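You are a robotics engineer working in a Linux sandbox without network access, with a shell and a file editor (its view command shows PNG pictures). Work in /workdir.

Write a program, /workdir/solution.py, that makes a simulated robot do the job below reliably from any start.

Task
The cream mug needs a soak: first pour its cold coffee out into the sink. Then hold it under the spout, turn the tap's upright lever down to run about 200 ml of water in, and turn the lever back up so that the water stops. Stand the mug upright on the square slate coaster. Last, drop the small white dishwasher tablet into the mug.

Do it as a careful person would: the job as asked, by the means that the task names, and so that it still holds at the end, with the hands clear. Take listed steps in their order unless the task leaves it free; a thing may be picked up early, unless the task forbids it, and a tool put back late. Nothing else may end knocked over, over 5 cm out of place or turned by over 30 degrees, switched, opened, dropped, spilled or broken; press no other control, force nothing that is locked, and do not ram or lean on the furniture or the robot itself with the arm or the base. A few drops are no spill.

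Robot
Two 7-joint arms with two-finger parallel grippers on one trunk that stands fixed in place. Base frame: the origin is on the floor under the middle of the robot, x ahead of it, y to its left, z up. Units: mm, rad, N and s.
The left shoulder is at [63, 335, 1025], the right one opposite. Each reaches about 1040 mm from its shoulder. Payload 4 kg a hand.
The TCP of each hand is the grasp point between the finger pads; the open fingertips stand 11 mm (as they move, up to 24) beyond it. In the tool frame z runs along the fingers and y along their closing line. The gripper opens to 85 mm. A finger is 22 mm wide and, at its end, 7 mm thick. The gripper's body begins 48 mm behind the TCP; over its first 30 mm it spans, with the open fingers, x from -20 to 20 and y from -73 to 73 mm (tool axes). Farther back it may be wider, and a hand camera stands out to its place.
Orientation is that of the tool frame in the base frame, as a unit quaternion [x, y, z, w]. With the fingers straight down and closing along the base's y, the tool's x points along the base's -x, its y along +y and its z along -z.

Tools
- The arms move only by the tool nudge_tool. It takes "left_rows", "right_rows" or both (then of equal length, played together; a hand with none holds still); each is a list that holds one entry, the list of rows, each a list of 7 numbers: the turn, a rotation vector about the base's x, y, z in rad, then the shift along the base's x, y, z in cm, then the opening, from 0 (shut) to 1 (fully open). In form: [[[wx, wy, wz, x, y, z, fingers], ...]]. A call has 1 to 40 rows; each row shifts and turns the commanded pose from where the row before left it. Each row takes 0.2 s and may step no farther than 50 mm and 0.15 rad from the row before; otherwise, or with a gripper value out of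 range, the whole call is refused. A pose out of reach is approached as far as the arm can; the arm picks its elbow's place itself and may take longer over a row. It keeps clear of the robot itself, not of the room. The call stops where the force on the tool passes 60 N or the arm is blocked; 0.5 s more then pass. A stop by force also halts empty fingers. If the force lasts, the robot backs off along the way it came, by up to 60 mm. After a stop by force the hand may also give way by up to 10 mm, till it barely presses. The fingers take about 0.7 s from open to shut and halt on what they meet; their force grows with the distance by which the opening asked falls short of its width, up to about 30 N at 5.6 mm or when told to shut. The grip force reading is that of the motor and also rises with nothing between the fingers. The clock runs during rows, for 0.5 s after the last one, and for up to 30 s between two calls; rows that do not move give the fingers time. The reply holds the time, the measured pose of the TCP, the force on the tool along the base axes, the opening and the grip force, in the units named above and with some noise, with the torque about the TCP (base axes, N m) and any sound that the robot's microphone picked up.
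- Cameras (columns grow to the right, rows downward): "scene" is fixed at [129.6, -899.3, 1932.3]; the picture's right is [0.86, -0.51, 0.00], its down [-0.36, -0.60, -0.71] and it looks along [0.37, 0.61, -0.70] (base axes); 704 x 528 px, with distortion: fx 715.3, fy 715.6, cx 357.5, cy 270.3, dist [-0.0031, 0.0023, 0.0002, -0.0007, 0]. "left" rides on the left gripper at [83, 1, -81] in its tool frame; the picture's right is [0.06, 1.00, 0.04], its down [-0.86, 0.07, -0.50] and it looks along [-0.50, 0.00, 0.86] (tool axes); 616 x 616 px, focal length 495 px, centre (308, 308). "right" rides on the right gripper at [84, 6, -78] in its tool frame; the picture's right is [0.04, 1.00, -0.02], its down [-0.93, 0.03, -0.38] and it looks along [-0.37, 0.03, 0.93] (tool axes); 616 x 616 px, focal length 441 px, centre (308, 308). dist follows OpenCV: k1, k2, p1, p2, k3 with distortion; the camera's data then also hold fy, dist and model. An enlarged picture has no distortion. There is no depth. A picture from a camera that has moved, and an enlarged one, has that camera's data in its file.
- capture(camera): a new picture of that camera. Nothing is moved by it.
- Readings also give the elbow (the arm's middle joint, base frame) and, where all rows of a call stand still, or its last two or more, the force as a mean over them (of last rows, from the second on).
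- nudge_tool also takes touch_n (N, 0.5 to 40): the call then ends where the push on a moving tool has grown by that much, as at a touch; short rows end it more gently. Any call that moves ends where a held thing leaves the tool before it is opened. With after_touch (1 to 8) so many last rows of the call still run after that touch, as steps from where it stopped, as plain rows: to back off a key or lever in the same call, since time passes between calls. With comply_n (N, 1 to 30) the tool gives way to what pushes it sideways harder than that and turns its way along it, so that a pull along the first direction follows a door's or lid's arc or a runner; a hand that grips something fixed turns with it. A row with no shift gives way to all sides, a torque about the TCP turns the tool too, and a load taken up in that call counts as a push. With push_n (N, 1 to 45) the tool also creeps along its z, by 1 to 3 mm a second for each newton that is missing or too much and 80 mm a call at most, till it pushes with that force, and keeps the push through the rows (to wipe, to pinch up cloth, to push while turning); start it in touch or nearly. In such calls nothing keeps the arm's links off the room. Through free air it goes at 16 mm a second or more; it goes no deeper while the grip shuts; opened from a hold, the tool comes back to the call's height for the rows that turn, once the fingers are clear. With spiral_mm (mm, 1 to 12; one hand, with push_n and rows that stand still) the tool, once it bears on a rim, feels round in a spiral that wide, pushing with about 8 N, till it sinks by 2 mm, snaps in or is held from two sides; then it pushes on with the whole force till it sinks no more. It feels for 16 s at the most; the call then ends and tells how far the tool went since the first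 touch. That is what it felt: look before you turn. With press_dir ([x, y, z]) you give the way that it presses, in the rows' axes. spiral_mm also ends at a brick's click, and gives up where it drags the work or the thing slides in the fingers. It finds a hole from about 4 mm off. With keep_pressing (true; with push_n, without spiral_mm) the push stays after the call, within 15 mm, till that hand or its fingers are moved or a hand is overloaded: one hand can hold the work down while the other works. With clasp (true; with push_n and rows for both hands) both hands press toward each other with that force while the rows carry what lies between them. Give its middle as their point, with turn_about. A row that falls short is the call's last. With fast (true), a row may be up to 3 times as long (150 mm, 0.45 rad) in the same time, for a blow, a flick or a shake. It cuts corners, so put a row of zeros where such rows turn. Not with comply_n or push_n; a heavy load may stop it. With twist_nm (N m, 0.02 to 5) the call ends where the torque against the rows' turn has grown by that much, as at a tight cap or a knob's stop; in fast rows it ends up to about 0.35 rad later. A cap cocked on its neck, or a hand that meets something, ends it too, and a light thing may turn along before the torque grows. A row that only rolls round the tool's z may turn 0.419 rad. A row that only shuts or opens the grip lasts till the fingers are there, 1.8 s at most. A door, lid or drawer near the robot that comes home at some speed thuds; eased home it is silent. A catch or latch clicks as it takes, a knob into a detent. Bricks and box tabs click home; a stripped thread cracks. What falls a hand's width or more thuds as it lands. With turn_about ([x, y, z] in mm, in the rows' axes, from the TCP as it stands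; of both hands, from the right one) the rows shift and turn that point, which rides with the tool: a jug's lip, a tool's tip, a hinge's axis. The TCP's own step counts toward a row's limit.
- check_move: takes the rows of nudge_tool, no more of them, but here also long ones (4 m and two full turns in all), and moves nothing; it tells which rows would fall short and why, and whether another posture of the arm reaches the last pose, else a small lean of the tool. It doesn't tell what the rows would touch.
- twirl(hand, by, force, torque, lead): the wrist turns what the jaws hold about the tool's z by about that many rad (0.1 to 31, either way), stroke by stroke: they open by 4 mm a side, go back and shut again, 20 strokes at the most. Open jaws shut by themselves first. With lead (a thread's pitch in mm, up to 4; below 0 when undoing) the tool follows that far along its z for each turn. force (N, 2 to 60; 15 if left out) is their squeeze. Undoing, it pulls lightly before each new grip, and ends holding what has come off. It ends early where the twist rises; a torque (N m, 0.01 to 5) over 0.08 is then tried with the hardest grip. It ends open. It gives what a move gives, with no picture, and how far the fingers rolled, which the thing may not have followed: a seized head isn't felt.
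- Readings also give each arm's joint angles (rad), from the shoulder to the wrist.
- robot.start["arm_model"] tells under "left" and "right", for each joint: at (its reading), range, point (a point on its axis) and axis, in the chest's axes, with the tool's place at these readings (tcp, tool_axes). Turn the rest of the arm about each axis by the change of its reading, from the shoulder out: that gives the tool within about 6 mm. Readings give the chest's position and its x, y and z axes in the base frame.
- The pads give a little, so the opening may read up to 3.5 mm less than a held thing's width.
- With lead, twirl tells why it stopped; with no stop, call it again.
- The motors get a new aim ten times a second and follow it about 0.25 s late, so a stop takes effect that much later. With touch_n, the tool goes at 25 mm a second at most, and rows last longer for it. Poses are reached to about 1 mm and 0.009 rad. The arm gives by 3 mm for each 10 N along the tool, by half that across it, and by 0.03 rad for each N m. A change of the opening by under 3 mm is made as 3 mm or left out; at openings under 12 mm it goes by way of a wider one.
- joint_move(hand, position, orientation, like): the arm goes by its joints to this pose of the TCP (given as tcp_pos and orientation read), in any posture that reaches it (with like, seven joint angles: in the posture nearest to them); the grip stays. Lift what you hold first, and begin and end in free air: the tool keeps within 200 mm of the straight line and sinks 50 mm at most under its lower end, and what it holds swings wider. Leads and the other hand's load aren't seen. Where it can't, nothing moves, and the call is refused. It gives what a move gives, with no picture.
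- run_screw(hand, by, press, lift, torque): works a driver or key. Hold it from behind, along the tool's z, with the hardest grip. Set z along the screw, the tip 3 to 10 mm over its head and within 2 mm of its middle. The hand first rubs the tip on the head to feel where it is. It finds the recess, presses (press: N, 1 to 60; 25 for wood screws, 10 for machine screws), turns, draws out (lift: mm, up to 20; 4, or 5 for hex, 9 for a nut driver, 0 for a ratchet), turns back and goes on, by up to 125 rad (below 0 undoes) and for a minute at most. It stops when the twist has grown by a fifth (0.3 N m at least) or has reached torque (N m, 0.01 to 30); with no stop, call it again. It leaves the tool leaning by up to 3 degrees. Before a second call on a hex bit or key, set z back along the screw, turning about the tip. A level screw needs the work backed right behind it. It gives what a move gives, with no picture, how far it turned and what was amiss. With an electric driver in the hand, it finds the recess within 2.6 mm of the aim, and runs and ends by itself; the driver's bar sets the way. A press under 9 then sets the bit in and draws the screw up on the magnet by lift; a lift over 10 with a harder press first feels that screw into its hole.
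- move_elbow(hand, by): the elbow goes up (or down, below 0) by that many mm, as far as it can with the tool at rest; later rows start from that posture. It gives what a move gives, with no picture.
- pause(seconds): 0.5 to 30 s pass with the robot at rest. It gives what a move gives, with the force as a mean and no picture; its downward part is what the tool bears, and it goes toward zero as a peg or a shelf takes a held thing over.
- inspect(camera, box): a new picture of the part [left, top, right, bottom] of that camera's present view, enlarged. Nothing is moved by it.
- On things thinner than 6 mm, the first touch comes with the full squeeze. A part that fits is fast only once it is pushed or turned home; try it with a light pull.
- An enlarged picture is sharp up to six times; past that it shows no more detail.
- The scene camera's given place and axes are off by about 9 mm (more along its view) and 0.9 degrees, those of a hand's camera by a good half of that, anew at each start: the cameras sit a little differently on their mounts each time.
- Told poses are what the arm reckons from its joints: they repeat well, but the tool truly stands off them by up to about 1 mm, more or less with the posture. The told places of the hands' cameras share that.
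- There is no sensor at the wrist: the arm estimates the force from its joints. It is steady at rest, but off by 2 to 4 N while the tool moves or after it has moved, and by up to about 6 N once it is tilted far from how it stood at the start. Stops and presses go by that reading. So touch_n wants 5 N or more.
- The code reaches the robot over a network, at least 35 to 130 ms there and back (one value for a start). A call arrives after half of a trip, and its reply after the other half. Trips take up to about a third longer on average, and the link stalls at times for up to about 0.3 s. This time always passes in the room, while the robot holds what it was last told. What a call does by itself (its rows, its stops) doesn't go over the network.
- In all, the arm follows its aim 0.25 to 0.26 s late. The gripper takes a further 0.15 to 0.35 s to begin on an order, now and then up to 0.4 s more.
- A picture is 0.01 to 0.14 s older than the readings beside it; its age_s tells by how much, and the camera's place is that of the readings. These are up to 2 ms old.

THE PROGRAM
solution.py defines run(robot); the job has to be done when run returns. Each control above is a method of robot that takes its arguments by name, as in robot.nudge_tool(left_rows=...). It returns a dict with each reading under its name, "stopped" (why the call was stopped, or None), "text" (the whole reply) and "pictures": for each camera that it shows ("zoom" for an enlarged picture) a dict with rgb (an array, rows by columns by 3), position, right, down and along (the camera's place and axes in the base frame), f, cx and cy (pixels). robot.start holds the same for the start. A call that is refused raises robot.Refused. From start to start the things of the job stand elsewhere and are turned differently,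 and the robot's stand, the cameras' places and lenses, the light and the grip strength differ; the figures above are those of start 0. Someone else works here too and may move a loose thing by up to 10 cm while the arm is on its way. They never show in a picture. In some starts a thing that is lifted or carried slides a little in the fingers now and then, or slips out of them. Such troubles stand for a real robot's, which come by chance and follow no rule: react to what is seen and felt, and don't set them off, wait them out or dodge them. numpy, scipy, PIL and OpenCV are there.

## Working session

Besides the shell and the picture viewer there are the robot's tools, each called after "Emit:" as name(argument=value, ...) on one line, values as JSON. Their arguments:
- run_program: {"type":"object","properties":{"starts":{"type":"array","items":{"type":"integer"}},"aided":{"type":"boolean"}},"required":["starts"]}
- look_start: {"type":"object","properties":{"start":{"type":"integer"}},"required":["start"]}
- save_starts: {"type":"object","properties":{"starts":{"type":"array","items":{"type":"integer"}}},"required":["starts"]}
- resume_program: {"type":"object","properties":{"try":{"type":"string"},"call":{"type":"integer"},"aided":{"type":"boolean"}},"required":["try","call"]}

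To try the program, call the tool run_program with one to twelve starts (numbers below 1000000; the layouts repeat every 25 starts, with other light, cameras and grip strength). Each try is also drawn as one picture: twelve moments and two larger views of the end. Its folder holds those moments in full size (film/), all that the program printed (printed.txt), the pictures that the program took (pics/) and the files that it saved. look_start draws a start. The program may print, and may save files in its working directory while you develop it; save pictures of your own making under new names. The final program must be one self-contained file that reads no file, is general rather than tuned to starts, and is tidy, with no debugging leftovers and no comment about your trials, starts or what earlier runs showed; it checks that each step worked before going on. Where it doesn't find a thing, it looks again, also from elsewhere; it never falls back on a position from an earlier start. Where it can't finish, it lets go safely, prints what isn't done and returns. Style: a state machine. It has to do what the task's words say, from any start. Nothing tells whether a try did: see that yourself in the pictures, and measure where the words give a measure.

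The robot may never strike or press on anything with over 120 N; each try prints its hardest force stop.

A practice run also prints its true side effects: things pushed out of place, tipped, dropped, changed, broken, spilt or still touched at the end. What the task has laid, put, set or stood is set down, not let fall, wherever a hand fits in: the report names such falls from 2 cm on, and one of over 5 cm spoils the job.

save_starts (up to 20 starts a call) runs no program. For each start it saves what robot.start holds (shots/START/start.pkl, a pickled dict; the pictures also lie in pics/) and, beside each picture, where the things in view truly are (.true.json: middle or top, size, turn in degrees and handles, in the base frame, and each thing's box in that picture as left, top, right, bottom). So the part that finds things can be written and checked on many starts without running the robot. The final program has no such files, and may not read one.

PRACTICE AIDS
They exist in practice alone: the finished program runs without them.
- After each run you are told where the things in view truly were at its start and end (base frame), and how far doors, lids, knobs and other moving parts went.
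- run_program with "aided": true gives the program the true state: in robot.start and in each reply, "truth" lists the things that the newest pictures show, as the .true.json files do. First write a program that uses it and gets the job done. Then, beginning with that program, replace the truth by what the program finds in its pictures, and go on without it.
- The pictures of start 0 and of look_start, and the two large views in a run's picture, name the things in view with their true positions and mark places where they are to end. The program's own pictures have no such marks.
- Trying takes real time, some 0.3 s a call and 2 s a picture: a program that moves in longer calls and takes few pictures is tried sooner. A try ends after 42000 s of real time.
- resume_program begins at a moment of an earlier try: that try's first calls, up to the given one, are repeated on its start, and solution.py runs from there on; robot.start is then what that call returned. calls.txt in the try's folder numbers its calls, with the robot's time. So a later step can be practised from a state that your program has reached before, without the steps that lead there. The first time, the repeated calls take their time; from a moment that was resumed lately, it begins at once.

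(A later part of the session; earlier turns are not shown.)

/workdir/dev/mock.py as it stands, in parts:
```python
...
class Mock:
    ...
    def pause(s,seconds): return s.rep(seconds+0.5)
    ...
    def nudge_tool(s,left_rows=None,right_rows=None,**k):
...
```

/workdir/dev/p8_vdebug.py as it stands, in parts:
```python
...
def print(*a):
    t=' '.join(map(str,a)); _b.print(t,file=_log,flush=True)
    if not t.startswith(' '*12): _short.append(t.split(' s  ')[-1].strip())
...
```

```bash
cd /workdir/dev; sed -n 314,556p p5_job.py
```

```text
        return self.coaster is not before[0] or self.tablet is not before[1]

    def hover_pose(self, arm, near):
        """Where to stop for a look on the way to the pose near a thing."""
        inward = -heading(arm.bearing(near))
        poses = np.array([moved(near, 50 * np.cos(near[4]) * UP, back=80), moved(near, 70 * UP + 60 * inward),
                          moved(near, 70 * UP), moved(near, 30 * UP + 40 * inward), near])
        return poses[np.argmin(np.minimum(arm.strain(poses, self.obstacles()), [9, 9, 9, 9, 5]) + np.arange(5) / 4)]

    def withdraw(self, arm):
        """Draws the open hand back from between things."""
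        near = moved(arm.pose, back=STAND_OFF)
        for pose in (near, moved(near, -40 * heading(arm.bearing(near))), moved(arm.pose, 40 * UP)):
            poses = np.vstack([arm.pose, *arm.straight([pose], Arm.SMOOTH)])
            gaps = arm.gaps(poses, Obstacles(self.kitchen, self.clutter), arm.high_elbow(poses)[0])
            if gaps.min() > min(gaps[0] - 2, 1) and arm.rehearse(poses) is not None:
                return arm.go(pose, pace=(18.0, 0.1))

    # States

    def spot_sink(self):
        """The kitchen, roughly. If no camera shows it, the hands go up and aside for the next try."""
        for camera in ("scene", *HANDS):
            kitchen = find_sink(self.eyes.snap(camera))
            if kitchen:
                return kitchen
        for arm in self.arms.values():
            bearing = arm.side * (45 - 30 * (self.setbacks % 3)) * DEG
            arm.unwind(make_pose(arm.shoulder + 380 * heading(bearing) + 240 * UP, bearing, 55 * DEG))
        raise Setback("the sink is not to be seen")

    def survey(self):
        self.kitchen = rough = self.spot_sink()
        # Until the worktop has been looked at, the arms keep above anything that may stand on it.
        self.clutter = [(rough.point((0, v, 225)), 280.0) for v in (-800, -520, 520, 800)]
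        for arm in self.arms.values():
            if arm.unwind(self.park_pose(arm)):
                self.parked.add(arm.name)
        overview, pictures = self.eyes.snap("scene"), []
        for arm, (turn, opening) in itertools.product(self.arms.values(), ((40, 25.0), (5, FULL_OPENING))):
            azimuth = rough.yaw - arm.side * (turn + 12 * (self.setbacks % 3)) * DEG
            pictures.append(self.look_at(rough.point((10, 0, 0)), 560, 30 * DEG, azimuth, [arm.name], opening))
        kitchen = self.eyes.measure_kitchen(pictures, rough)
        if not kitchen:
            self.park(arm)
            raise Setback("the hand cameras don't confirm the sink")
        self.kitchen = kitchen
        self.eyes.align_scene(overview, rough, kitchen)
        pictures = self.scan(self.SEARCHES[0]) + [overview]
        self.mug = find_mug(pictures, kitchen)
        self.clutter = find_clutter([p.without(mug_bodies(self.mug) if self.mug else []) for p in pictures], kitchen)
        self.surveyed = True
        self.tablet = self.see(find_tablet, pictures)
        self.coaster = self.see(find_coaster, pictures)
        return State.PICK_MUG

    def pick_mug(self):
        for arm in self.arms.values():      # parking unwinds the joints, which is hard to do with the mug in hand
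            self.park(arm)
        self.mug = self.grounded(self.mug or self.locate(find_mug, "mug"))
        self.coaster = self.coaster or self.locate(find_coaster, "coaster")
        self.plan = MugPlan(self.arms, self.mug, self.coaster, self.obstacles(without=[self.mug]))

        def options():
            for grip, turn, azimuth in self.plan.picks(self.contents, self.shunned):
                hand, pitch = self.plan.grips[grip]
                pose = mug_grip(self.mug, self.mug.foot, azimuth, pitch)
                near = moved(pose, back=STAND_OFF)
                yield (self.arms[hand], self.hover_pose(self.arms[hand], near), (near, pose, moved(pose, LIFT * UP)),
                       (self.arms[hand], grip, turn, azimuth, pitch))

        arm, grip, turn, azimuth, pitch = self.travel(options(), "to the mug")
        arm.open_to(FULL_OPENING)
        planned, hover = self.mug, arm.pose
        for close in (False, True):
            self.mug = self.see_mug(arm.name)
            if not self.mug or norm((self.mug.foot - planned.foot)[:2]) > 14 \
                    or abs(wrap(self.mug.handle - planned.handle)) > 12 * DEG:
                print("          the mug is not as it was seen before")
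                if close:
                    arm.go(hover)
                return State.PICK_MUG
            pose = mug_grip(self.mug, self.mug.foot, azimuth, pitch)
            arm.go(moved(pose, back=52 if close else STAND_OFF))
        if arm.feel(pose, 10):
            raise Setback("the hand met something on its way round the mug")
        width = arm.set_opening(0)
        if abs(width - 2 * self.mug.radius) > 5:
            arm.set_opening(FULL_OPENING)
            raise Setback(f"the fingers shut to {width:.0f} mm, which is not the mug's width")
        rim = (self.mug.rim - arm.tcp) @ arm.axes * (1, 0, 1)
        self.hold = Hold(arm, grip, turn, pitch, self.mug.handle - azimuth, rim, UP @ arm.axes)
        arm.load = mug_load(self.mug, self.contents, pitch, self.hold.handle)
        self.on_coaster = False
        self.watch_hold()
        lifted = moved(pose, LIFT * UP)
        if arm.overload(lifted, arm.load.mass) > 0:
            arm.brace(self.kitchen.top + 110)
        seated = self.hold.rim
        arm.go(moved(pose, 14 * UP), pace=(5.0, 0.05))
        self.watch_hold()
        if norm(self.hold.rim - seated) < 6:
            arm.go(lifted, pace=Arm.SLOW)
            self.watch_hold()
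        if norm(self.hold.rim - seated) > 6:
            print("          the mug slid in the fingers")
            self.lower_mug(self.mug.foot[2], self.mug.handle, 10)
            return State.PICK_MUG
        if arm.overload(lifted, arm.load.mass) > 0:
            arm.go(arm.drawn_in(lifted, arm.load.mass), pace=Arm.SLOW)
        return State.CARRY_MUG

    def has_mug(self):
        return self.hold.arm.grip == 0 and self.hold.arm.opening > 2 * self.mug.radius - 12

    def watch_hold(self):
        """Sees how the mug sits in the fingers now, and what is in it."""
        if not self.has_mug():
            raise Setback("the mug has left the fingers")
        arm, hold = self.hold.arm, self.hold
        picture = self.eyes.snap(arm.name)
        inside = look_into_held(picture, self.mug.scale, arm.tcp + arm.axes @ hold.rim, arm.axes @ hold.axis,
                                arm.axes[:, 1])
        hold.rim, hold.axis = (inside.rim - arm.tcp) @ arm.axes, inside.axis @ arm.axes
        return inside

    def carry_mug(self):
        self.watch_hold()
        if self.hold.is_poor or not self.plan.can_act(self.contents, self.hold.grip, self.hold.turn):
            return State.SET_DOWN
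        return State.POUR if self.contents is Contents.SLOPS else State.FILL

    def pour(self):
        hold, arm = self.hold, self.hold.arm
        ways = pours(arm, self.mug, hold.pitch, hold.handle, self.obstacles())
        pose, tipped = self.travel(((arm, way[1], (way[2], way[1]), way[1:]) for way in ways), "over the bowl")
        arm.go(tipped, pace=(10.0, 0.075))
        self.link.call("pause", seconds=2.5)
        arm.go(pose, pace=Arm.BRISK)
        inside = self.watch_hold()
        if inside.is_dark or (inside.volume or 0) > 50:
            raise Setback("the mug is not empty yet")
        self.contents, self.water = Contents.NOTHING, 0.0
        return State.CARRY_MUG

    def take_lever(self, arm, grips, alone):
        """Goes to the lever, sees just where it is, and grips it."""
        def options():
            for grip in grips:
                pulled = lever_pose(self.kitchen, grip, LEVER_ANGLE, LEVER_ANGLE)
                near = moved(grip, back=STAND_OFF)
                pushed = lever_pose(self.kitchen, grip, LEVER_PUSH, 0.0)
                yield arm, self.hover_pose(arm, near), (near, grip, pulled, pushed), grip

        arm.open_to(LEVER_OPENING)
        grip = self.travel(options(), "to the lever", alone)
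        pictures = [self.eyes.snap(arm.name)]
        viewpoint = moved(grip, back=STAND_OFF)
        arm.go(viewpoint)
        pictures.append(self.eyes.snap(arm.name))
        seen = find_lever(pictures, self.kitchen, 45 * DEG if self.tap_hand else 0.0)
        if not seen:
            raise Setback("the lever is not to be seen")
        shift, angle = seen
        grip = moved(lever_pose(self.kitchen, grip, angle, angle), shift)
        arm.go(moved(grip, back=36))
        if arm.feel(grip, 10):
            raise Setback("the hand met something on its way round the lever")
        self.lever = Lever(arm, replace(self.kitchen, origin=self.kitchen.origin + shift), viewpoint,
                           self.lever.upright_view if self.tap_hand else pictures[-1], self.lever.drag if self.lever else 0)
        self.lever.seize(angle)
        if not self.lever.is_held:
            arm.set_opening(LEVER_OPENING)
            raise Setback("the fingers missed the lever")

    def leave_lever(self):
        """Lets the lever go and sees that it stands as it did at first."""
        lever, arm = self.lever, self.lever.arm
        arm.set_opening(LEVER_OPENING)
        lever.is_held, self.tap_hand = False, arm
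        arm.go(lever.viewpoint, pace=(18.0, 0.1))
        turn = lever_turn(lever.upright_view, self.eyes.snap(arm.name), lever.kitchen)
        note('lever turn', round(turn / DEG, 1)) #DBG
        if turn > (1.0 + 0.3 * self.setbacks) * DEG:
            raise Setback("the lever is not quite upright")
        self.tap_hand = None

    def run_water(self, target, watched):
        """Opens the tap and shuts it as the mug gets to the target; a held mug is watched meanwhile."""
        lever, amount = self.lever, target - self.water
        before = lever.swept(self.link.clock) if lever.log else 0.0
        self.tap_hand, flows = lever.arm, [self.flow]
        lever.open(np.clip(amount / (5 * self.flow), 6 * DEG, 15 * DEG))
        for _ in range(40):
            began = self.link.clock
            seen = self.watch_hold().volume if watched else None
            swept = lever.swept(self.link.clock) - before
            if seen is not None and max(seen - self.water, self.flow * swept) > 55:
                flows.append((seen - self.water) / swept)
                self.flow = np.clip(np.median(flows), 45, 250)
            lever.arm.send(np.zeros((1, 6)))
            left = amount / self.flow - (lever.swept(self.link.clock) - before) - lever.closing_sweep()
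            wait = left / max(lever.angle, 2 * DEG)
            if wait < self.link.clock - began + 0.7:
                time.sleep(float(max(wait, 0)))
                break
        lever.shut()
        return lever.swept(self.link.clock) - before

    def judge_water(self, seen, added=0.0):
        """Takes in a reading of the mug, after about so much more has run."""
        before, self.water = self.water, self.water + added if seen is None else seen * (seen > 25)
        print(f"          the mug holds {self.water:.0f} ml")
        # In a brimful mug there is no waterline to see, so a reading that falls means too much as well.
        if self.water > WATER_MOST or self.water < before + added / 4 - 30:
            self.contents = Contents.SLOPS
        elif self.water >= WATER_LEAST:
            self.contents = Contents.WATER

    def fill(self):
        hold, holder = self.hold, self.hold.arm
        holder.load = replace(holder.load, mass=Contents.WATER.value)
        setups = self.plan.setups[hold.grip]
        holds = list({tuple(pose): pose for _, pose, _ in setups}.values())
        pose = self.travel(((holder, hold.corrected(pose), (), pose) for pose in holds), "under the spout")
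        self.judge_water(self.watch_hold().volume)
        if self.contents is not Contents.NOTHING:
            return State.CARRY_MUG
        self.take_lever(self.other(holder), [grip for _, p, grip in setups if np.array_equal(p, pose)], False)
        for _ in range(3):
            if self.contents is Contents.NOTHING:
                self.watch_hold()
                if norm(hold.corrected(pose)[:3] - holder.tcp) > 6 or abs(hold.pitch - holder.pose[4]) > 5 * DEG:
                    holder.follow(holder.straight([hold.corrected(pose)], Arm.SLOW))
                swept = self.run_water(WATER_ML, watched=True)
                self.judge_water(self.watch_hold().volume, self.flow * swept)
        self.leave_lever()
        if (self.watch_hold().volume or 0) > self.water + 20:
            self.tap_hand, self.contents = self.other(holder), Contents.NOTHING
            raise Setback("the water still runs")
        return State.CARRY_MUG

    def gauge_standing_mug(self):
```

```bash
cd /workdir/dev; cat p7_debug.py p8_vdebug.py; grep -n "def lever_pose" -A14 p4_plan.py; for r in 015_start106 015_start104 015_start102; do echo == $r; grep -n "swing" ../runs/$r/log.txt | cut -c1-170 | head -40; done
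```

```text
np.set_printoptions(precision=1,suppress=True,linewidth=200)
_sw=Lever.swing
def _swing(s,aim):
    _sw(s,aim); g=np.linspace(-.2,.8,200); alt=g[np.argmin([abs((lever_pose(s.kitchen,s.grip,a,0.)[:3]-s.arm.tcp)@s.arm.axes[:,1]) for a in g])]; print(f'            swing t {s.arm.link.clock} aim {aim/DEG:.1f} angle {s.angle/DEG:.1f} alt {alt/DEG:.1f} F {(s.arm.reading("wrist_force")-s.idle_force)@s.kitchen.axes} w {s.arm.opening}')
Lever.swing=_swing
_rw=Job.run_water
def _run(s,*a,**k):
    r=_rw(s,*a,**k); print(f'            flow {s.flow:.0f} swept {r:.3f}'); return r
Job.run_water=_run
_tr=Job.travel
def _travel(s,o,aim,alone=True):
    o=list(o); t=time.time(); tag=_tr(s,[(a,g,th,(i,tg)) for i,(a,g,th,tg) in enumerate(o)],aim,alone); a=o[tag[0]][0]
    print(f'            {aim}: {a.name} #{tag[0]}/{len(o)} at {s.kitchen.local(a.tcp).round()} az {wrap(a.pose[3]-s.kitchen.yaw)/DEG:.0f} pitch {a.pose[4]/DEG:.0f} err {norm(a.tcp-o[tag[0]][1][:3]):.1f} q {a.reading("joint angles")}')
    return tag[1]
Job.travel=_travel
_call=Link.call
_seen=set()
def _c(s,control,**k):
    d=_call(s,control,**k)
    for l in d.get('text','').split('\n'):
        if not l.startswith(('left','right','chest','time','taken')) and l and (l not in _seen or 'so far' not in l): _seen.add(l); print('            !!',s.clock,control,l[:200])
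    return d
Link.call=_c

import pickle, inspect as _inspect, builtins as _b
_log=open('log.txt','w')
def note(*a): _b.print('               .',*a,file=_log,flush=True)
_short=[]
def print(*a):
    t=' '.join(map(str,a)); _b.print(t,file=_log,flush=True)
    if not t.startswith(' '*12): _short.append(t.split(' s  ')[-1].strip())
_sn=Eyes.snap; _n=[0]
def _snap(s,name):
    p=_sn(s,name); tag=[f.function for f in _inspect.stack()[1:8] if f.function[0] not in '<_']
    tag='-'.join(tag[:tag.index('run')][::-1]) if 'run' in tag else 'x'; _n[0]+=1
    note('snap',_n[0],name,tag); J=_J[0]
    def plain(x): return x and dict(vars(x))
    pickle.dump({'name':name,'pic':s.link.readings['pictures'][name],'state':{k:v for k,v in s.link.readings.items() if k not in('pictures','arm_model','text')},
       'errors':s.errors,'job':{k:plain(getattr(J,k)) for k in ('kitchen','mug','coaster','tablet')},'clutter':J.clutter,'hold':J.hold and (J.hold.rim,J.hold.axis),
       'loads':{h:a.load.balls for h,a in s.arms.items()}},open(f's{_n[0]:02d}_{name}_{tag}.pkl','wb'))
    return p
Eyes.snap=_snap
_J=[]
def run(robot):
    pickle.dump(dict(robot.start),open('start.pkl','wb')); _J.append(Job(robot)); J=_J[0]
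    try: J.run()
    finally:
        _b.print(f'{J.link.clock:.0f}s', '; '.join(_short)[-1100:])
        if J.kitchen: note('kitchen',J.kitchen.origin,J.kitchen.yaw/DEG,J.kitchen.scale)
36:def lever_pose(kitchen, grip, aim, angle):
37-    """The grip on the lever carried round its pivot by `aim`, with the pads flat on a rod that leans by `angle`."""
38-    axis = -kitchen.axes[:, 1]
39-    spoke = kitchen.point(Kitchen.LEVER_GRIP) - kitchen.point(Kitchen.LEVER_PIVOT)
40-    rod = rotation(axis * angle)[:, 2] @ tool_axes(grip)
41-    return moved(grip, rotation(axis * aim) @ spoke - spoke, roll=np.arctan2(rod[..., 1], rod[..., 0]))
42-
43-
44-def best(costs, count):
45-    """The indices of the lowest finite costs, in order."""
46-    order = np.argsort(costs, axis=None, kind="stable")[:count]
47-    return [np.unravel_index(i, costs.shape) for i in order if np.isfinite(costs.flat[i])]
48-
49-
50-def lever_grips(arm, obstacles):
== 015_start106
59:            swing t 151.5 aim 11.0 angle 7.3 alt 7.3 F [24.8 -7.   2. ] w 12.0
60:            swing t 152.5 aim 18.7 angle 13.5 alt 13.0 F [27.3 -7.8  4.4] w 11.6
61:            swing t 158.1 aim -5.2 angle 4.8 alt 4.4 F [-37.3   9.1  -0.4] w 11.2
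62:            swing t 158.9 aim -7.7 angle 3.2 alt 2.9 F [-42.3   7.8   0.2] w 11.2
63:            swing t 159.6 aim -9.4 angle 2.2 alt 1.8 F [-42.6   8.2   1.2] w 11.2
64:            swing t 160.4 aim -11.0 angle 1.0 alt 0.9 F [-46.8   8.    0.8] w 11.6
65:            swing t 161.2 aim -11.9 angle 0.7 alt 0.6 F [-46.8   7.1   0.9] w 11.6
66:            swing t 161.9 aim -12.8 angle 0.6 alt 0.3 F [-46.5   6.2   1.2] w 11.6
67:            swing t 162.7 aim -13.8 angle 0.2 alt 0.1 F [-47.3   5.4   0.9] w 11.6
68:            swing t 163.5 aim -14.6 angle -0.2 alt -0.5 F [-46.5   4.    0.7] w 11.6
69:            swing t 164.2 aim -15.6 angle -0.4 alt -0.8 F [-46.3   5.    1. ] w 11.6
70:            swing t 165.0 aim -16.6 angle -0.5 alt -0.8 F [-47.1   3.9   1.7] w 11.6
71:            swing t 165.8 aim -17.5 angle -0.5 alt -0.8 F [-47.8   3.3   1.5] w 11.6
72:            swing t 166.5 aim -18.3 angle -0.5 alt -0.8 F [-48.4   2.6   1.3] w 11.6
73:            swing t 167.3 aim -19.1 angle -0.5 alt -0.8 F [-48.7   2.3   1.5] w 11.6
74:            swing t 168.4 aim -7.9 angle -0.5 alt -0.8 F [-22.9   2.1   3. ] w 11.6
81:            swing t 183.2 aim -0.0 angle -0.0 alt 0.1 F [ 5.  -1.6  1.5] w 11.6
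82:            swing t 184.1 aim -2.5 angle -0.0 alt 0.1 F [-5.5  0.1  1.6] w 11.6
83:            swing t 184.8 aim -5.0 angle -0.0 alt 0.1 F [-15.5   3.    0.6] w 11.6
84:            swing t 185.6 aim -7.5 angle -0.0 alt -0.2 F [-27.7   6.    1.1] w 11.6
85:            swing t 186.3 aim -10.0 angle -0.1 alt -0.2 F [-36.9   8.2   0.9] w 11.6
86:            swing t 187.1 aim -12.5 angle -0.1 alt -0.2 F [-45.    8.5   1.2] w 11.6
87:            swing t 187.8 aim -13.7 angle -0.2 alt -0.2 F [-46.5   7.9   0.8] w 11.6
88:            swing t 188.6 aim -14.7 angle -0.2 alt -0.2 F [-47.    6.9   1.6] w 11.6
89:            swing t 189.4 aim -15.6 angle -0.2 alt -0.2 F [-47.7   6.2   1.4] w 11.6
90:            swing t 190.2 aim -16.4 angle -0.2 alt -0.5 F [-48.2   5.6   1.4] w 11.6
91:            swing t 191.1 aim -17.2 angle -0.3 alt -0.5 F [-48.4   4.4   1. ] w 11.6
92:            swing t 191.8 aim -18.0 angle -0.3 alt -0.5 F [-49.    3.8   0.8] w 11.6
93:            swing t 192.6 aim -18.8 angle -0.3 alt -0.5 F [-49.7   3.1   0.3] w 11.6
94:            swing t 193.8 aim -7.7 angle -0.2 alt -0.2 F [-23.3   5.2   1.6] w 11.6
100:            swing t 208.9 aim -0.0 angle -0.0 alt 0.1 F [ 4.4 -2.7  3.3] w 11.6
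101:            swing t 209.7 aim -2.5 angle -0.0 alt 0.1 F [-8.5  1.   3. ] w 11.6
102:            swing t 210.5 aim -5.0 angle -0.0 alt -0.2 F [-17.9   3.6   2.5] w 11.6
103:            swing t 211.3 aim -7.5 angle -0.1 alt -0.2 F [-29.8   6.5   3.1] w 11.6
104:            swing t 212.0 aim -10.0 angle -0.1 alt -0.2 F [-38.1   7.6   2.6] w 11.6
105:            swing t 212.8 aim -12.4 angle -0.2 alt -0.2 F [-44.6   7.7   2.5] w 11.6
106:            swing t 213.6 aim -13.7 angle -0.2 alt -0.5 F [-45.    7.7   1.6] w 11.6
107:            swing t 214.3 aim -14.9 angle -0.2 alt -0.5 F [-45.2   6.8   2.5] w 11.6
108:            swing t 215.1 aim -16.1 angle -0.3 alt -0.5 F [-46.6   5.3   2.2] w 11.6
109:            swing t 215.8 aim -17.0 angle -0.3 alt -0.5 F [-46.5   4.6   2.7] w 11.6
== 015_start104
83:            swing t 234.5 aim 11.0 angle 6.1 alt 6.1 F [20.9  5.3  1.6] w 11.5
84:            swing t 235.5 aim 19.9 angle 14.2 alt 13.6 F [25.3  6.2  1.4] w 11.2
91:            swing t 243.4 aim -5.6 angle 3.5 alt 3.2 F [-38.3 -10.5   5.1] w 10.8
92:            swing t 244.3 aim -7.6 angle 1.9 alt 1.5 F [-39.5 -10.2   5.1] w 10.8
93:            swing t 245.1 aim -9.4 angle 0.4 alt -0.2 F [-40.8 -11.1   4.4] w 11.2
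96:            swing t 246.9 aim -0.0 angle -0.2 alt -0.5 F [-5.7  0.1  1.2] w 10.8
97:            swing t 247.7 aim -2.5 angle -0.3 alt -0.5 F [-29.   -9.7   1.4] w 10.8
98:            swing t 248.5 aim -5.0 angle -0.4 alt -0.5 F [-47.4 -15.4  -0.5] w 10.8
99:            swing t 249.3 aim -2.2 angle -0.5 alt -0.5 F [-28.4 -10.8   1.8] w 10.8
== 015_start102
55:            swing t 162.4 aim 11.0 angle 7.3 alt 7.0 F [20.2  4.1  1.9] w 13.2
56:            swing t 163.4 aim 18.7 angle 14.8 alt 13.9 F [21.3  1.7  0.8] w 12.4
69:            swing t 172.9 aim -3.9 angle 2.3 alt 2.4 F [-25.2  -8.   -0.8] w 11.6
70:            swing t 173.7 aim -6.4 angle 0.5 alt 0.9 F [-30.9  -6.6  -0.3] w 11.6
71:            swing t 174.5 aim -8.9 angle -1.4 alt 0.1 F [-30.7  -9.4  -0.8] w 11.6
72:            swing t 175.3 aim -11.4 angle -3.5 alt -0.2 F [-33.9  -6.9  -0.6] w 11.6
73:            swing t 176.1 aim -13.4 angle -5.2 alt -0.2 F [-31.7  -5.7   0.8] w 11.6
74:            swing t 176.9 aim -8.5 angle -5.2 alt -0.2 F [-5.7  2.   1.7] w 11.6
```

```bash
cd /workdir/runs; sed -n '74,80p;94,99p;110,170p' 015_start106/log.txt | cut -c1-170; for r in 015_start103 015_start114 014_start0 014_start13 014_start5; do echo == $r; grep -n "swing\|lever turn" $r/log.txt | cut -c1-150 | head -24; done
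```

```text
            swing t 168.4 aim -7.9 angle -0.5 alt -0.8 F [-22.9   2.1   3. ] w 11.6
            flow 90 swept 1.438
          the left arm stopped: the hand fell short of its aim
 172.3 s  RECOVER
            to the lever: left #0/12 at [ 114. -165.  187.] az 40 pitch 0 err 1.3 q [ 0.   1.1 -0.5  0.9 -1.2 -1.9  1.2]
               . snap 23 left recover-secure_tap-take_lever
               . snap 24 left recover-secure_tap-take_lever
            swing t 193.8 aim -7.7 angle -0.2 alt -0.2 F [-23.3   5.2   1.6] w 11.6
          the left arm stopped: the hand fell short of its aim
 197.5 s  RECOVER
            to the lever: left #0/12 at [ 115. -164.  187.] az 40 pitch 0 err 1.0 q [ 0.   1.1 -0.5  0.9 -1.2 -1.8  1.2]
               . snap 25 left recover-secure_tap-take_lever
               . snap 26 left recover-secure_tap-take_lever
            swing t 216.8 aim -18.0 angle -0.3 alt -0.5 F [-48.    3.4   2.1] w 11.6
            swing t 217.6 aim -18.8 angle -0.3 alt -0.5 F [-48.3   2.3   1.9] w 11.6
            swing t 218.3 aim -19.6 angle -0.3 alt -0.5 F [-49.2   1.7   2.2] w 11.6
            swing t 219.5 aim -8.0 angle -0.2 alt -0.2 F [-30.1   4.7   2.3] w 11.6
          the left arm stopped: the hand fell short of its aim
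 223.4 s  RECOVER
            to the lever: left #0/12 at [ 114. -164.  187.] az 40 pitch 0 err 1.0 q [ 0.   1.1 -0.5  0.9 -1.2 -1.8  1.2]
               . snap 27 left recover-secure_tap-take_lever
               . snap 28 left recover-secure_tap-take_lever
            swing t 234.4 aim -0.0 angle -0.0 alt 0.1 F [ 2.3 -2.  -0.1] w 11.6
            swing t 235.1 aim -2.5 angle -0.0 alt 0.1 F [-8.8  1.1 -0.5] w 11.6
            swing t 235.9 aim -5.0 angle -0.0 alt 0.1 F [-21.1   4.1   0.2] w 11.6
            swing t 236.7 aim -7.5 angle -0.0 alt -0.2 F [-29.2   5.3   0.2] w 11.6
            swing t 237.4 aim -10.0 angle -0.1 alt -0.2 F [-41.6   8.1  -0.4] w 11.6
            swing t 238.2 aim -11.8 angle -0.1 alt -0.2 F [-46.    8.3   1.3] w 11.6
            swing t 238.9 aim -12.9 angle -0.1 alt -0.2 F [-47.5   6.9   0.5] w 11.6
            swing t 239.7 aim -13.7 angle -0.2 alt -0.2 F [-48.1   6.1   1.1] w 11.6
            swing t 240.5 aim -14.5 angle -0.2 alt -0.2 F [-48.8   5.4   0.8] w 11.6
            swing t 241.2 aim -15.3 angle -0.2 alt -0.2 F [-47.6   4.6   0.1] w 11.6
            swing t 242.0 aim -16.1 angle -0.2 alt -0.2 F [-48.3   4.   -0.1] w 11.6
            swing t 242.8 aim -16.9 angle -0.2 alt -0.5 F [-49.6   2.4   0.5] w 11.6
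            swing t 243.8 aim -6.9 angle -0.1 alt -0.2 F [-24.3   3.6   1.8] w 11.6
               . snap 29 left recover-secure_tap-leave_lever
               . lever turn 0.1
            to a viewpoint: right #0/20 at [-120.  -23.  158.] az 18 pitch 30 err 0.7 q [ 0.8  1.  -1.   0.9  1.5  0.6 -0.8]
               . snap 30 right recover-gauge_standing_mug-look_at
               . mug True [(20, 0.72, array([  49.,    0., -167.])), (-4, 0.39, array([  12.,   -5., -167.]))]
               . inside [0.83, 0.5, 0.5] [-0.1 -0.  -0.1] [-0. -0.] 145 False
          the mug holds 145 ml
 281.1 s  FILL_STANDING
          the hands can't reach spout and lever at once, so the mug stands under the spout
            to the lever: left #0/12 at [ 115. -163.  188.] az 40 pitch 0 err 1.1 q [ 0.1  1.1 -0.2  0.9  1.7  1.7 -2. ]
               . snap 31 left fill_standing-take_lever
               . snap 32 left fill_standing-take_lever
            swing t 310.7 aim 11.0 angle 6.7 alt 6.4 F [24.  -6.9  3. ] w 12.0
            swing t 311.6 aim 11.3 angle 6.7 alt 6.4 F [22.7 -6.7  0.8] w 11.6
            swing t 315.9 aim -4.6 angle 4.0 alt 3.5 F [-33.5   5.5   1.3] w 11.2
            swing t 316.7 aim -6.9 angle 3.2 alt 2.9 F [-39.2   6.4   2.7] w 11.2
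            swing t 317.5 aim -8.4 angle 2.6 alt 2.4 F [-42.6   7.4   3.4] w 11.2
            swing t 318.2 aim -9.2 angle 2.1 alt 1.8 F [-43.2   9.    3.1] w 11.2
            swing t 319.0 aim -10.0 angle 1.7 alt 1.5 F [-45.6   6.7   3.4] w 11.6
            swing t 320.0 aim -3.0 angle 1.7 alt 1.5 F [-16.6   0.5   2.8] w 11.6
            flow 90 swept 0.625
               . snap 33 left fill_standing-leave_lever
               . lever turn 1.8
            to a viewpoint: left #0/20 at [-79.  94. 174.] az -31 pitch 40 err 1.6 q [ 0.7 -0.6  1.1  2.2  0.7  0.4 -0.2]
               . snap 34 left fill_standing-gauge_standing_mug-look_at
               . mug True [(25, 0.79, array([  49.,    0., -167.])), (-2, 0.42, array([  29.,   17., -167.]))]
               . inside [0.86, 0.64, 0.64] [ 0.1 -0.1  0. ] [0. 0.] 210 False
          the mug holds 210 ml
 335.8 s  PICK_MUG
            to the mug: left #0/12 at [-16.  43.  54.] az -33 pitch 60 err 1.0 q [-1.   0.3 -0.5  1.9 -0.1  0.4  0.5]
               . snap 35 left pick_mug-see_mug
               . mug True [(21, 0.81, array([  48.,    0., -166.])), (-13, 0.13, array([  12.,   -3., -167.]))]
               . snap 36 left pick_mug-see_mug
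               . mug True [(13, 0.77, array([  48.,    0., -167.])), (-4, 0.35, array([  42.,   16., -168.]))]
               . snap 37 left pick_mug-watch_hold
               . inside [0.87, 0.83, 0.83] [-0.8  0.4  0.8] [-0.5  0.3] 213 False
               . snap 38 left pick_mug-watch_hold
               . inside [0.87, 0.82, 0.82] [ 0.2 -0.2 -0.1] [-0.2 -0. ] 213 False
               . snap 39 left pick_mug-watch_hold
== 015_start103
54:            swing t 154.9 aim 11.0 angle 7.3 alt 7.0 F [22.5  5.4 -1.3] w 12.1
55:            swing t 155.9 aim 18.7 angle 13.9 alt 12.7 F [23.5  4.4 -0.1] w 11.7
64:            swing t 163.8 aim -4.8 angle 0.0 alt -0.2 F [-47.2 -16.8   0.5] w 11.7
65:            swing t 164.6 aim -1.9 angle 0.0 alt -0.2 F [-21.1  -9.2  -0.6] w 11.7
71:               . lever turn -0.6
== 015_start114
54:            swing t 172.4 aim 11.0 angle 7.8 alt 7.3 F [16.8  1.6  0.2] w 11.6
55:            swing t 173.6 aim 18.2 angle 14.4 alt 13.9 F [19.6  3.1  0.6] w 11.6
64:            swing t 181.2 aim -3.8 angle 3.1 alt 2.9 F [-30.9  -8.7  -0.5] w 11.2
65:            swing t 182.1 aim -6.1 angle 1.1 alt 0.9 F [-34.3  -9.    0. ] w 11.2
66:            swing t 182.9 aim -7.9 angle -0.1 alt -0.2 F [-36.2  -9.4   0.5] w 11.2
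67:            swing t 183.8 aim -9.3 angle -0.3 alt -0.2 F [-40.8 -10.1   0.5] w 11.2
68:            swing t 184.6 aim -10.1 angle -0.4 alt -0.2 F [-47.3 -11.6  -0.6] w 11.2
69:            swing t 185.7 aim -4.3 angle -0.4 alt -0.2 F [-17.   -4.8   0.7] w 11.2
75:               . lever turn -0.2
== 014_start0
54:            swing t 165.9 aim 11.0 angle 6.1 F [24.8  2.9  1.4] w 13.3
55:            swing t 166.9 aim 19.9 angle 14.6 F [23.9  2.7  2. ] w 12.0
64:            swing t 175.2 aim -2.7 angle 5.3 F [-34.9  -8.3   0. ] w 11.2
65:            swing t 175.9 aim -3.5 angle 3.9 F [-34.1  -7.6   0.4] w 11.2
66:            swing t 176.9 aim -4.3 angle 3.4 F [-34.5  -7.5   0.5] w 11.2
67:            swing t 177.7 aim -5.1 angle 2.5 F [-34.5  -7.7   0.4] w 10.8
68:            swing t 178.5 aim -5.9 angle 1.7 F [-34.8  -7.7   0.3] w 11.2
69:            swing t 179.3 aim -6.7 angle 1.1 F [-35.6  -7.8   0. ] w 11.2
70:            swing t 180.0 aim -7.5 angle 0.5 F [-36.5  -8.4   0.2] w 11.2
71:            swing t 180.8 aim -8.3 angle -0.4 F [-37.   -8.7   0.6] w 11.2
72:            swing t 181.6 aim -9.1 angle -1.2 F [-37.6  -8.5   0.7] w 11.6
73:            swing t 182.4 aim -9.9 angle -1.7 F [-38.2  -8.4   0.1] w 11.6
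74:            swing t 183.2 aim -5.0 angle -1.8 F [-14.4  -3.2   0.1] w 11.6
80:               . lever turn 0.3
== 014_start13
83:            swing t 208.3 aim 11.0 angle 7.5 F [18.5  2.7  0.7] w 12.8
84:            swing t 209.3 aim 18.5 angle 14.9 F [19.   1.7  1.8] w 12.0
95:            swing t 217.8 aim -1.8 angle 4.7 F [-26.9  -7.1   0.6] w 11.1
96:            swing t 218.5 aim -3.1 angle 3.2 F [-27.4  -7.6   0.8] w 11.1
97:            swing t 219.3 aim -4.4 angle 2.2 F [-27.4  -7.7   0.4] w 11.1
98:            swing t 220.0 aim -5.7 angle 1.6 F [-28.7  -6.7  -0.2] w 11.1
99:            swing t 220.8 aim -6.8 angle 0.4 F [-31.1  -8.4   2.1] w 11.5
100:            swing t 221.5 aim -7.7 angle 0.1 F [-34.5  -8.5   1.6] w 11.5
101:            swing t 222.3 aim -8.5 angle 0.1 F [-36.3  -8.8   1.5] w 11.5
102:            swing t 223.2 aim -3.3 angle 0.1 F [-12.   -3.6   1.4] w 11.5
108:               . lever turn -0.3
== 014_start5
59:            swing t 156.5 aim 11.0 angle 8.2 F [14.4 -4.3  1.2] w 12.5
60:            swing t 157.4 aim 17.8 angle 15.1 F [13.5 -4.9  1.8] w 11.6
61:            swing t 162.6 aim -1.3 angle 5.1 F [-22.7   3.3   1. ] w 11.2
62:            swing t 163.5 aim -3.0 angle 3.2 F [-22.    2.9   0.5] w 11.2
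63:            swing t 164.2 aim -4.8 angle 2.2 F [-25.    4.2  -0.1] w 11.6
64:            swing t 165.0 aim -6.3 angle 1.1 F [-27.4   3.7   0.4] w 11.6
65:            swing t 165.8 aim -7.6 angle 0.1 F [-28.9   4.    2.2] w 11.6
66:            swing t 166.6 aim -8.7 angle 0.1 F [-32.5   4.9   2.3] w 11.6
67:            swing t 167.3 aim -9.5 angle 0.1 F [-36.5   5.9   2. ] w 11.6
68:            swing t 168.3 aim -3.7 angle 0.1 F [-13.2   0.4   1.2] w 11.6
71:               . lever turn 0.2
82:            swing t 206.9 aim 11.0 angle 9.1 F [15.4 -4.5  0.6] w 11.9
83:            swing t 207.7 aim 8.0 angle 9.0 F [ 2.7 -1.8  0.8] w 11.9
84:            swing t 210.2 aim -1.0 angle 5.4 F [-21.1   3.9  -0.1] w 11.2
85:            swing t 211.0 aim -2.9 angle 3.6 F [-22.5   3.4   0.4] w 11.2
86:            swing t 211.8 aim -4.6 angle 2.2 F [-23.5   3.2   1. ] w 11.6
87:            swing t 212.5 aim -6.3 angle 1.3 F [-26.2   4.8   0.5] w 11.6
88:            swing t 213.3 aim -7.6 angle 0.3 F [-28.3   5.2   0.3] w 11.6
89:            swing t 214.0 aim -8.8 angle -0.1 F [-32.1   6.3   0.4] w 11.6
90:            swing t 214.8 aim -9.6 angle -0.1 F [-33.4   6.6   0.3] w 11.6
91:            swing t 215.6 aim -10.4 angle -0.1 F [-37.1   7.7   1.2] w 11.6
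92:            swing t 216.5 aim -4.2 angle -0.1 F [-10.8   0.3  -0.1] w 11.6
95:               . lever turn 0.0
```

```bash
cd /workdir/dev; grep -n "    def \|^def \|^class " p2_arm.py; grep -n "def send" -A75 p2_arm.py
```

```text
3:def hand_balls(opening):
14:def placed(pose, balls):
21:class Load:
29:class Link:
32:    def __init__(self, robot):
36:    def call(self, control, **arguments):
45:    def clock(self):
49:class Arm:
56:    def __init__(self, link, name):
72:    def reading(self, what):
76:    def tcp(self):
80:    def axes(self):
84:    def pose(self):
88:    def opening(self):
91:    def bearing(self, position):
96:    def forward(self, angles):
106:    def inverse(self, angles, pose, rounds=12):
122:    def high_elbow(self, poses):
131:    def moment(self, poses, elbows, mass):
138:    def overload(self, poses, mass):
141:    def drawn_in(self, pose, mass):
146:    def easy_posture(self, pose):
156:    def straight_wrist_pose(self, bearing, pitch, lean):
161:    def balls(self, poses, elbows, opening, load):
170:    def present_balls(self):
173:    def planned_balls(self, poses, opening=FULL_OPENING, load=NO_LOAD):
176:    def strain(self, poses, obstacles, opening=FULL_OPENING, load=NO_LOAD, braced=False):
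197:    def between(self, start, end, swing, shares):
208:    def leg(self, start, end, pace, swing=False):
218:    def straight(self, poses, pace, start=None):
222:    def rehearse(self, poses, reserve=0.0):
237:    def gaps(self, poses, obstacles, elbows):
240:    def is_clear(self, poses, obstacles, elbows=None, open_end=False):
252:    def exits(self, pose, obstacles):
262:    def detours(self, goal, obstacles, pace, thorough):
285:    def route(self, goal, obstacles, then=(), pace=BRISK, thorough=False, reserve=0.05):
301:    def slowed(self, path, poses, course, obstacles):
314:    def send(self, rows, **options):
318:    def follow(self, path, aim=None, **options):
343:    def run(self, path):
348:    def go(self, *poses, pace=SMOOTH):
351:    def feel(self, pose, force):
355:    def set_opening(self, width):
360:    def open_to(self, width):
364:    def raise_elbow(self, tolerance=50):
370:    def brace(self, lowest):
375:    def unwind(self, pose, most_tilt=np.pi):
314:    def send(self, rows, **options):
315-        rows = [[*map(float, row), float(self.grip)] for row in rows]
316-        return self.link.call("nudge_tool", **{f"{self.name}_rows": [rows]}, **options)
317-
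318-    def follow(self, path, aim=None, **options):
319-        """Runs a path, from the measured pose or else from the given last aim. Returns why it stopped early."""
320-        calls = []
321-        for leg in path:
322-            for part in np.array_split(leg, -(-len(leg) // 36)):
323-                if calls and len(calls[-1]) + len(part) <= 36:
324-                    calls[-1] = np.vstack([calls[-1], part])
325-                else:
326-                    calls.append(part)
327-        for poses in calls:
328-            position, axes = (self.tcp, self.axes) if aim is None else (aim[:3], tool_axes(aim))
329-            axes = np.concatenate([axes[None], tool_axes(poses)])
330-            shifts = np.diff(np.vstack([position, poses[:, :3]]), axis=0)
331-            rows = np.hstack([turn_between(axes[:-1], axes[1:]), shifts / 10])
332-            parts = int(max(norm(rows[0, :3]) / 0.145, norm(rows[0, 3:]) / 4.8)) + 1
333-            stopped = self.send([rows[0] / parts] * parts + list(rows[1:]), **options)["stopped"]
334-            off = norm(poses[:, :3] - self.tcp) + 200 * norm(turn_between(axes[1:], self.axes))
335-            self.attitude = poses[np.argmin(off) if stopped else -1, 3:].copy()
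336-            if stopped:
337-                return stopped
338-            if aim is None and off[-1] > 20:
339-                return "the hand fell short of its aim"
340-            aim = None if aim is None else poses[-1]
341-        return None
342-
343-    def run(self, path):
344-        stopped = self.follow(path)
345-        if stopped:
346-            raise Setback(f"the {self.name} arm stopped: {stopped}")
347-
348-    def go(self, *poses, pace=SMOOTH):
349-        self.run(self.straight(poses, pace))
350-
351-    def feel(self, pose, force):
352-        """Moves slowly toward the pose; returns why it ended early, as at a touch."""
353-        return self.follow(self.straight([pose], (4.0, 0.03)), touch_n=force)
354-
355-    def set_opening(self, width):
356-        self.grip = float(np.clip(width / FULL_OPENING, 0, 1))
357-        self.send(np.zeros((1, 6)))
358-        return self.opening
359-
360-    def open_to(self, width):
361-        if abs(self.opening - width) > 4:
362-            self.set_opening(width)
363-
364-    def raise_elbow(self, tolerance=50):
365-        sag = self.high_elbow(self.pose)[0][2] - self.reading("elbow")[2]
366-        if sag > tolerance:
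367-            self.link.call("move_elbow", hand=self.name, by=float(sag))
368-        return sag > tolerance
369-
370-    def brace(self, lowest):
371-        """Swings the elbow out sideways, which takes load off the shoulder at a long reach."""
372-        by = max(self.shoulder[2] + 10, lowest) - self.reading("elbow")[2]
373-        self.link.call("move_elbow", hand=self.name, by=float(by))
374-
375-    def unwind(self, pose, most_tilt=np.pi):
376-        """Goes by the joints to a pose in free air, in its easy posture; returns whether there was a way."""
377-        angles, posture = self.reading("joint angles"), self.easy_posture(pose)
378-        level = min(self.forward(between)[1][2] @ self.axes[2] for between in np.linspace(angles, posture, 12))
379-        if np.abs(posture - angles).max() < 0.6 and norm(pose[:3] - self.tcp) < 10:
380-            return True
381-        if level < np.cos(most_tilt):
382-            return False
383-        try:
384-            reply = self.link.call("joint_move", hand=self.name, position=pose[:3].tolist(), like=posture.tolist(),
385-                                   orientation=Rotation.from_matrix(tool_axes(pose)).as_quat().tolist())
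386-        except Setback:
387-            return False
388-        if reply["stopped"]:
389-            raise Setback(f"the {self.name} arm stopped: {reply['stopped']}")
```

```bash
cd /workdir/runs/015_start106; ls | head -80 | tr '\n' ' '; echo; grep -n "" calls.txt | sed -n 1,3p | cut -c1-300; awk '{ if ($0 ~ /16[6-9]\.|17[0-4]\./) print substr($0,1,400)}' calls.txt | head -20; grep -n "LEVER_" /workdir/dev/p1_base.py /workdir/dev/p4_plan.py; grep -n "def lever_grips" -A22 /workdir/dev/p4_plan.py; sed -n 49,95p /workdir/dev/p2_arm.py; sed -n 131,145p /workdir/dev/p2_arm.py; sed -n 176,196p /workdir/dev/p2_arm.py
```

```text
calls.txt film film.png log.txt pics printed.txt s01_scene_survey-spot_sink.pkl s02_scene_survey.pkl s03_left_survey-look_at.pkl s04_left_survey-look_at.pkl s05_right_survey-look_at.pkl s06_right_survey-look_at.pkl s07_right_survey-scan-look_at.pkl s08_right_survey-scan-look_at.pkl s09_right_survey-scan-look_at.pkl s10_left_pick_mug-see_mug.pkl s11_left_pick_mug-see_mug.pkl s12_left_pick_mug-watch_hold.pkl s13_left_pick_mug-watch_hold.pkl s14_left_pick_mug-watch_hold.pkl s15_left_carry_mug-watch_hold.pkl s16_left_pour-watch_hold.pkl s17_left_carry_mug-watch_hold.pkl s18_scene_set_down-notice_moves.pkl s19_left_set_down-stand_mug-watch_hold.pkl s20_left_set_down-see_mug.pkl s21_left_fill_standing-take_lever.pkl s22_left_fill_standing-take_lever.pkl s23_left_recover-secure_tap-take_lever.pkl s24_left_recover-secure_tap-take_lever.pkl s25_left_recover-secure_tap-take_lever.pkl s26_left_recover-secure_tap-take_lever.pkl s27_left_recover-secure_tap-take_lever.pkl s28_left_recover-secure_tap-take_lever.pkl s29_left_recover-secure_tap-leave_lever.pkl s30_right_recover-gauge_standing_mug-look_at.pkl s31_left_fill_standing-take_lever.pkl s32_left_fill_standing-take_lever.pkl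 s33_left_fill_standing-leave_lever.pkl s34_left_fill_standing-gauge_standing_mug-look_at.pkl s35_left_pick_mug-see_mug.pkl s36_left_pick_mug-see_mug.pkl s37_left_pick_mug-watch_hold.pkl s38_left_pick_mug-watch_hold.pkl s39_left_pick_mug-watch_hold.pkl s40_left_carry_mug-watch_hold.pkl s41_scene_set_down-notice_moves.pkl s42_left_set_down-stand_mug-notice_moves.pkl s43_scene_set_down-stand_mug-notice_moves.pkl s44_left_set_down-stand_mug-watch_hold.pkl s45_left_check_mug-look_at.pkl s46_left_pick_tablet.pkl s47_left_pick_tablet.pkl s48_left_drop_tablet-see_mug.pkl s49_scene_drop_tablet-see_mug.pkl s50_left_check_mug-look_at.pkl solution.py start.pkl 
1:1 0.1 s capture
2:2 0.2 s capture
3:3 0.2 s capture
81 166.5 s nudge_tool
82 167.3 s nudge_tool
83 168.4 s nudge_tool
84 170.6 s nudge_tool
85 172.3 s nudge_tool
86 174.1 s nudge_tool
87 174.1 s capture
/workdir/dev/p1_base.py:127:    LEVER_PIVOT, LEVER_GRIP = (233.0, -64.5, 53.0), (233.0, -64.5, 138.0)
/workdir/dev/p1_base.py:128:    LEVER_ROD = ((233.0, -62.3, 76.0), (233.0, -65.7, 158.0))
/workdir/dev/p4_plan.py:5:LEVER_OPENING = 32.0
/workdir/dev/p4_plan.py:6:LEVER_ANGLE = 22 * DEG
/workdir/dev/p4_plan.py:7:LEVER_PUSH = -9 * DEG   # the aim that presses the lever home, since the arm gives
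/workdir/dev/p4_plan.py:39:    spoke = kitchen.point(Kitchen.LEVER_GRIP) - kitchen.point(Kitchen.LEVER_PIVOT)
/workdir/dev/p4_plan.py:58:    grips = make_pose(kitchen.point(Kitchen.LEVER_GRIP), kitchen.yaw + slant, pitch)
/workdir/dev/p4_plan.py:61:    costs = (arm.strain(lever_pose(kitchen, grips, LEVER_PUSH, 0.0), obstacles, LEVER_OPENING)
/workdir/dev/p4_plan.py:62:             + arm.strain(lever_pose(kitchen, grips, LEVER_ANGLE, LEVER_ANGLE), with_stream, 12.0) / 2
/workdir/dev/p4_plan.py:63:             + arm.strain(moved(grips, back=STAND_OFF), obstacles, LEVER_OPENING) / 4
/workdir/dev/p4_plan.py:83:    gap = np.min([ball_gap(holding, turner.planned_balls(poses, LEVER_OPENING)[None]) for poses in (
/workdir/dev/p4_plan.py:84:        grips, lever_pose(kitchen, grips, LEVER_ANGLE, LEVER_ANGLE), moved(grips, back=STAND_OFF))], 0)
50:def lever_grips(arm, obstacles):
51-    """Poses that hold the lever, with their costs.
52-
53-    The lever can be stiffer than the pads' friction, so the hand comes in from the side
54-    as far as it can: then the pads' faces pull and push.
55-    """
56-    kitchen = obstacles.kitchen
57-    slant, pitch, lead = combinations(np.arange(22, 57, 3) * DEG, np.arange(0, 46, 5) * DEG, (6, 11))
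58-    grips = make_pose(kitchen.point(Kitchen.LEVER_GRIP), kitchen.yaw + slant, pitch)
59-    grips = moved(grips, back=lead[:, None])
60-    with_stream = replace(obstacles, posts=obstacles.posts + [(kitchen.point(Kitchen.OUTLET), 12.0)])
61-    costs = (arm.strain(lever_pose(kitchen, grips, LEVER_PUSH, 0.0), obstacles, LEVER_OPENING)
62-             + arm.strain(lever_pose(kitchen, grips, LEVER_ANGLE, LEVER_ANGLE), with_stream, 12.0) / 2
63-             + arm.strain(moved(grips, back=STAND_OFF), obstacles, LEVER_OPENING) / 4
64-             + (np.maximum(45 * DEG - slant, 0) / (18 * DEG)) ** 2 + 0.4 * pitch + 0.03 * (lead - 6))
65-    keep = [i for i, in best(costs, 60)]
66-    return grips[keep], costs[keep]
67-
68-
69-def tap_setups(holder, turner, mug, pitch, obstacles, grips, grip_costs):
70-    """(cost, pose that holds the mug under the spout, the other hand's grip on the lever), best first."""
71-    kitchen = obstacles.kitchen
72-    outlet = kitchen.point(Kitchen.OUTLET)
class Arm:
    """One arm: its kinematics, the planning of its paths, and their execution."""
    UPPER, FORE, HAND = 420.8, 314.4, 309.5
    BORNE = (4.97, 2.99, 1.03)      # kg that weigh on the end of each of these links
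    STRENGTH = 3340.0               # kg mm that the shoulder holds up without sagging
    BRISK, SMOOTH, SLOW = (42.0, 0.13), (24.0, 0.08), (10.0, 0.05)      # most shift and turn in a row

    def __init__(self, link, name):
        self.link, self.name = link, name
        self.side = 1 if name == "left" else -1
        model = link.readings["arm_model"][name]
        chest, axes = np.array(link.readings["chest position"]), np.array(link.readings["chest axes"])
        self.model_angles = np.array(model["at"])
        self.low, self.high = np.array(model["range"]).T
        self.joint_points = chest + np.array(model["point"]) @ axes
        self.joint_axes = unit(np.array(model["axis"]) @ axes)
        self.model_tcp = chest + np.array(model["tcp"]) @ axes
        self.model_tool = (np.array(model["tool_axes"]) @ axes).T
        self.shoulder = np.append(self.joint_points[0, :2], self.joint_points[1, 2])
        self.attitude = np.array([azimuth_of(self.axes[:, 0] + self.axes[:, 2]), np.arcsin(-self.axes[2, 2]), 0.0])
        self.grip = 1.0
        self.load = NO_LOAD

    def reading(self, what):
        return np.array(self.link.readings[f"{self.name}_{what}"], float)

    @property
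    def tcp(self):
        return self.reading("tcp_pos")

    @property
    def axes(self):
        return np.clip(Rotation.from_quat(self.reading("orientation")).as_matrix(), -1, 1)

    @property
    def pose(self):
        return np.append(self.tcp, self.attitude)

    @property
    def opening(self):
        return float(self.reading("opening"))

    def bearing(self, position):
        return azimuth_of(position[..., :3] - self.shoulder)

    # Kinematics

    def moment(self, poses, elbows, mass):
        """What the shoulder joint has to hold up, in kg mm."""
        wrist = poses[..., :3] - self.HAND * tool_axes(poses)[..., 2]
        links = (elbows - self.shoulder, wrist - elbows, poses[..., :3] - wrist)
        arms = sum((borne + mass) * link[..., :2] for borne, link in zip(self.BORNE, links))
        return (arms * unit(links[0][..., :2])).sum(-1)

    def overload(self, poses, mass):
        return self.moment(poses, self.high_elbow(poses)[0], mass) - self.STRENGTH

    def drawn_in(self, pose, mass):
        """The pose, brought as far toward the shoulder as that needs to hold the mass with the elbow high."""
        poses = moved(np.tile(pose, (16, 1)), -8 * np.arange(16)[:, None] * heading(self.bearing(pose)))
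        return poses[np.argmin(np.maximum(self.overload(poses, mass), 0))]

    def strain(self, poses, obstacles, opening=FULL_OPENING, load=NO_LOAD, braced=False):
        """A cost for each pose: 0 if easy, more near the arm's limits or obstacles, inf beyond them."""
        elbow, wrist = self.high_elbow(poses)
        offset = wrist - self.shoulder
        slack = self.UPPER + self.FORE - norm(offset)
        near = np.minimum(norm(offset) - 270, norm(offset[..., :2]) - 130)
        bend = np.arccos(np.clip((unit(wrist - elbow) * unit(poses[..., :3] - wrist)).sum(-1), -1, 1))
        twist = np.abs(wrap(poses[..., 3] - self.bearing(wrist)))
        able = ((slack > 1.5) & (near > 0) & (bend < 110 * DEG) & (twist < 150 * DEG)
                & (np.abs(self.bearing(wrist)) < 125 * DEG) & (norm(wrist[..., :2]) > 220))
        overload = self.moment(poses, elbow, load.mass) - self.STRENGTH
        able &= overload < (260 if braced else 10)
        gap = np.full(slack.shape, -1.0)
        gap[able] = obstacles.gap(self.balls(poses[able], elbow[able], opening, load))
        cost = (0.5 * np.exp(-np.maximum(slack, 0) / 15) + 0.4 * np.exp(-np.maximum(near, 0) / 50)
                + np.exp(-np.maximum(gap, 0) / 12) + 0.4 * (bend / (110 * DEG)) ** 4 + 0.06 * twist ** 2
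                + np.maximum(overload, 0) / 40)
        return np.where(gap > 3, cost, np.inf)

    # Paths: a path is a list of legs, a leg an array with the pose after each row
```

```bash
cd /workdir; cat > solution.py <<'E'
import numpy as np
from scipy.spatial.transform import Rotation as R
np.set_printoptions(precision=3,suppress=True,linewidth=200)
def run(robot):
    def show(t,r): print(t,r['time_s'],np.array(r['left_tcp_pos']),np.array(r['left_orientation']),np.array(r['left_wrist_force']),r['left_opening'],np.array(r['left_joint angles']),r.get('stopped'))
    r=robot.start; show('start',r)
    g=32/85
    r=robot.nudge_tool(left_rows=[[[0,0,0,0,0,0,g]]]); show('open',r)
    z=R.from_quat(r['left_orientation']).as_matrix()[:,2]
    p0=np.array(r['left_tcp_pos'])
    r=robot.nudge_tool(left_rows=[[[0,0,0,*(-1.6*z),g]]*6]); show('back',r); print(p0-96*z)
    r=robot.pause(seconds=2); show('pause',r)
E
```

```text
(no output)
```

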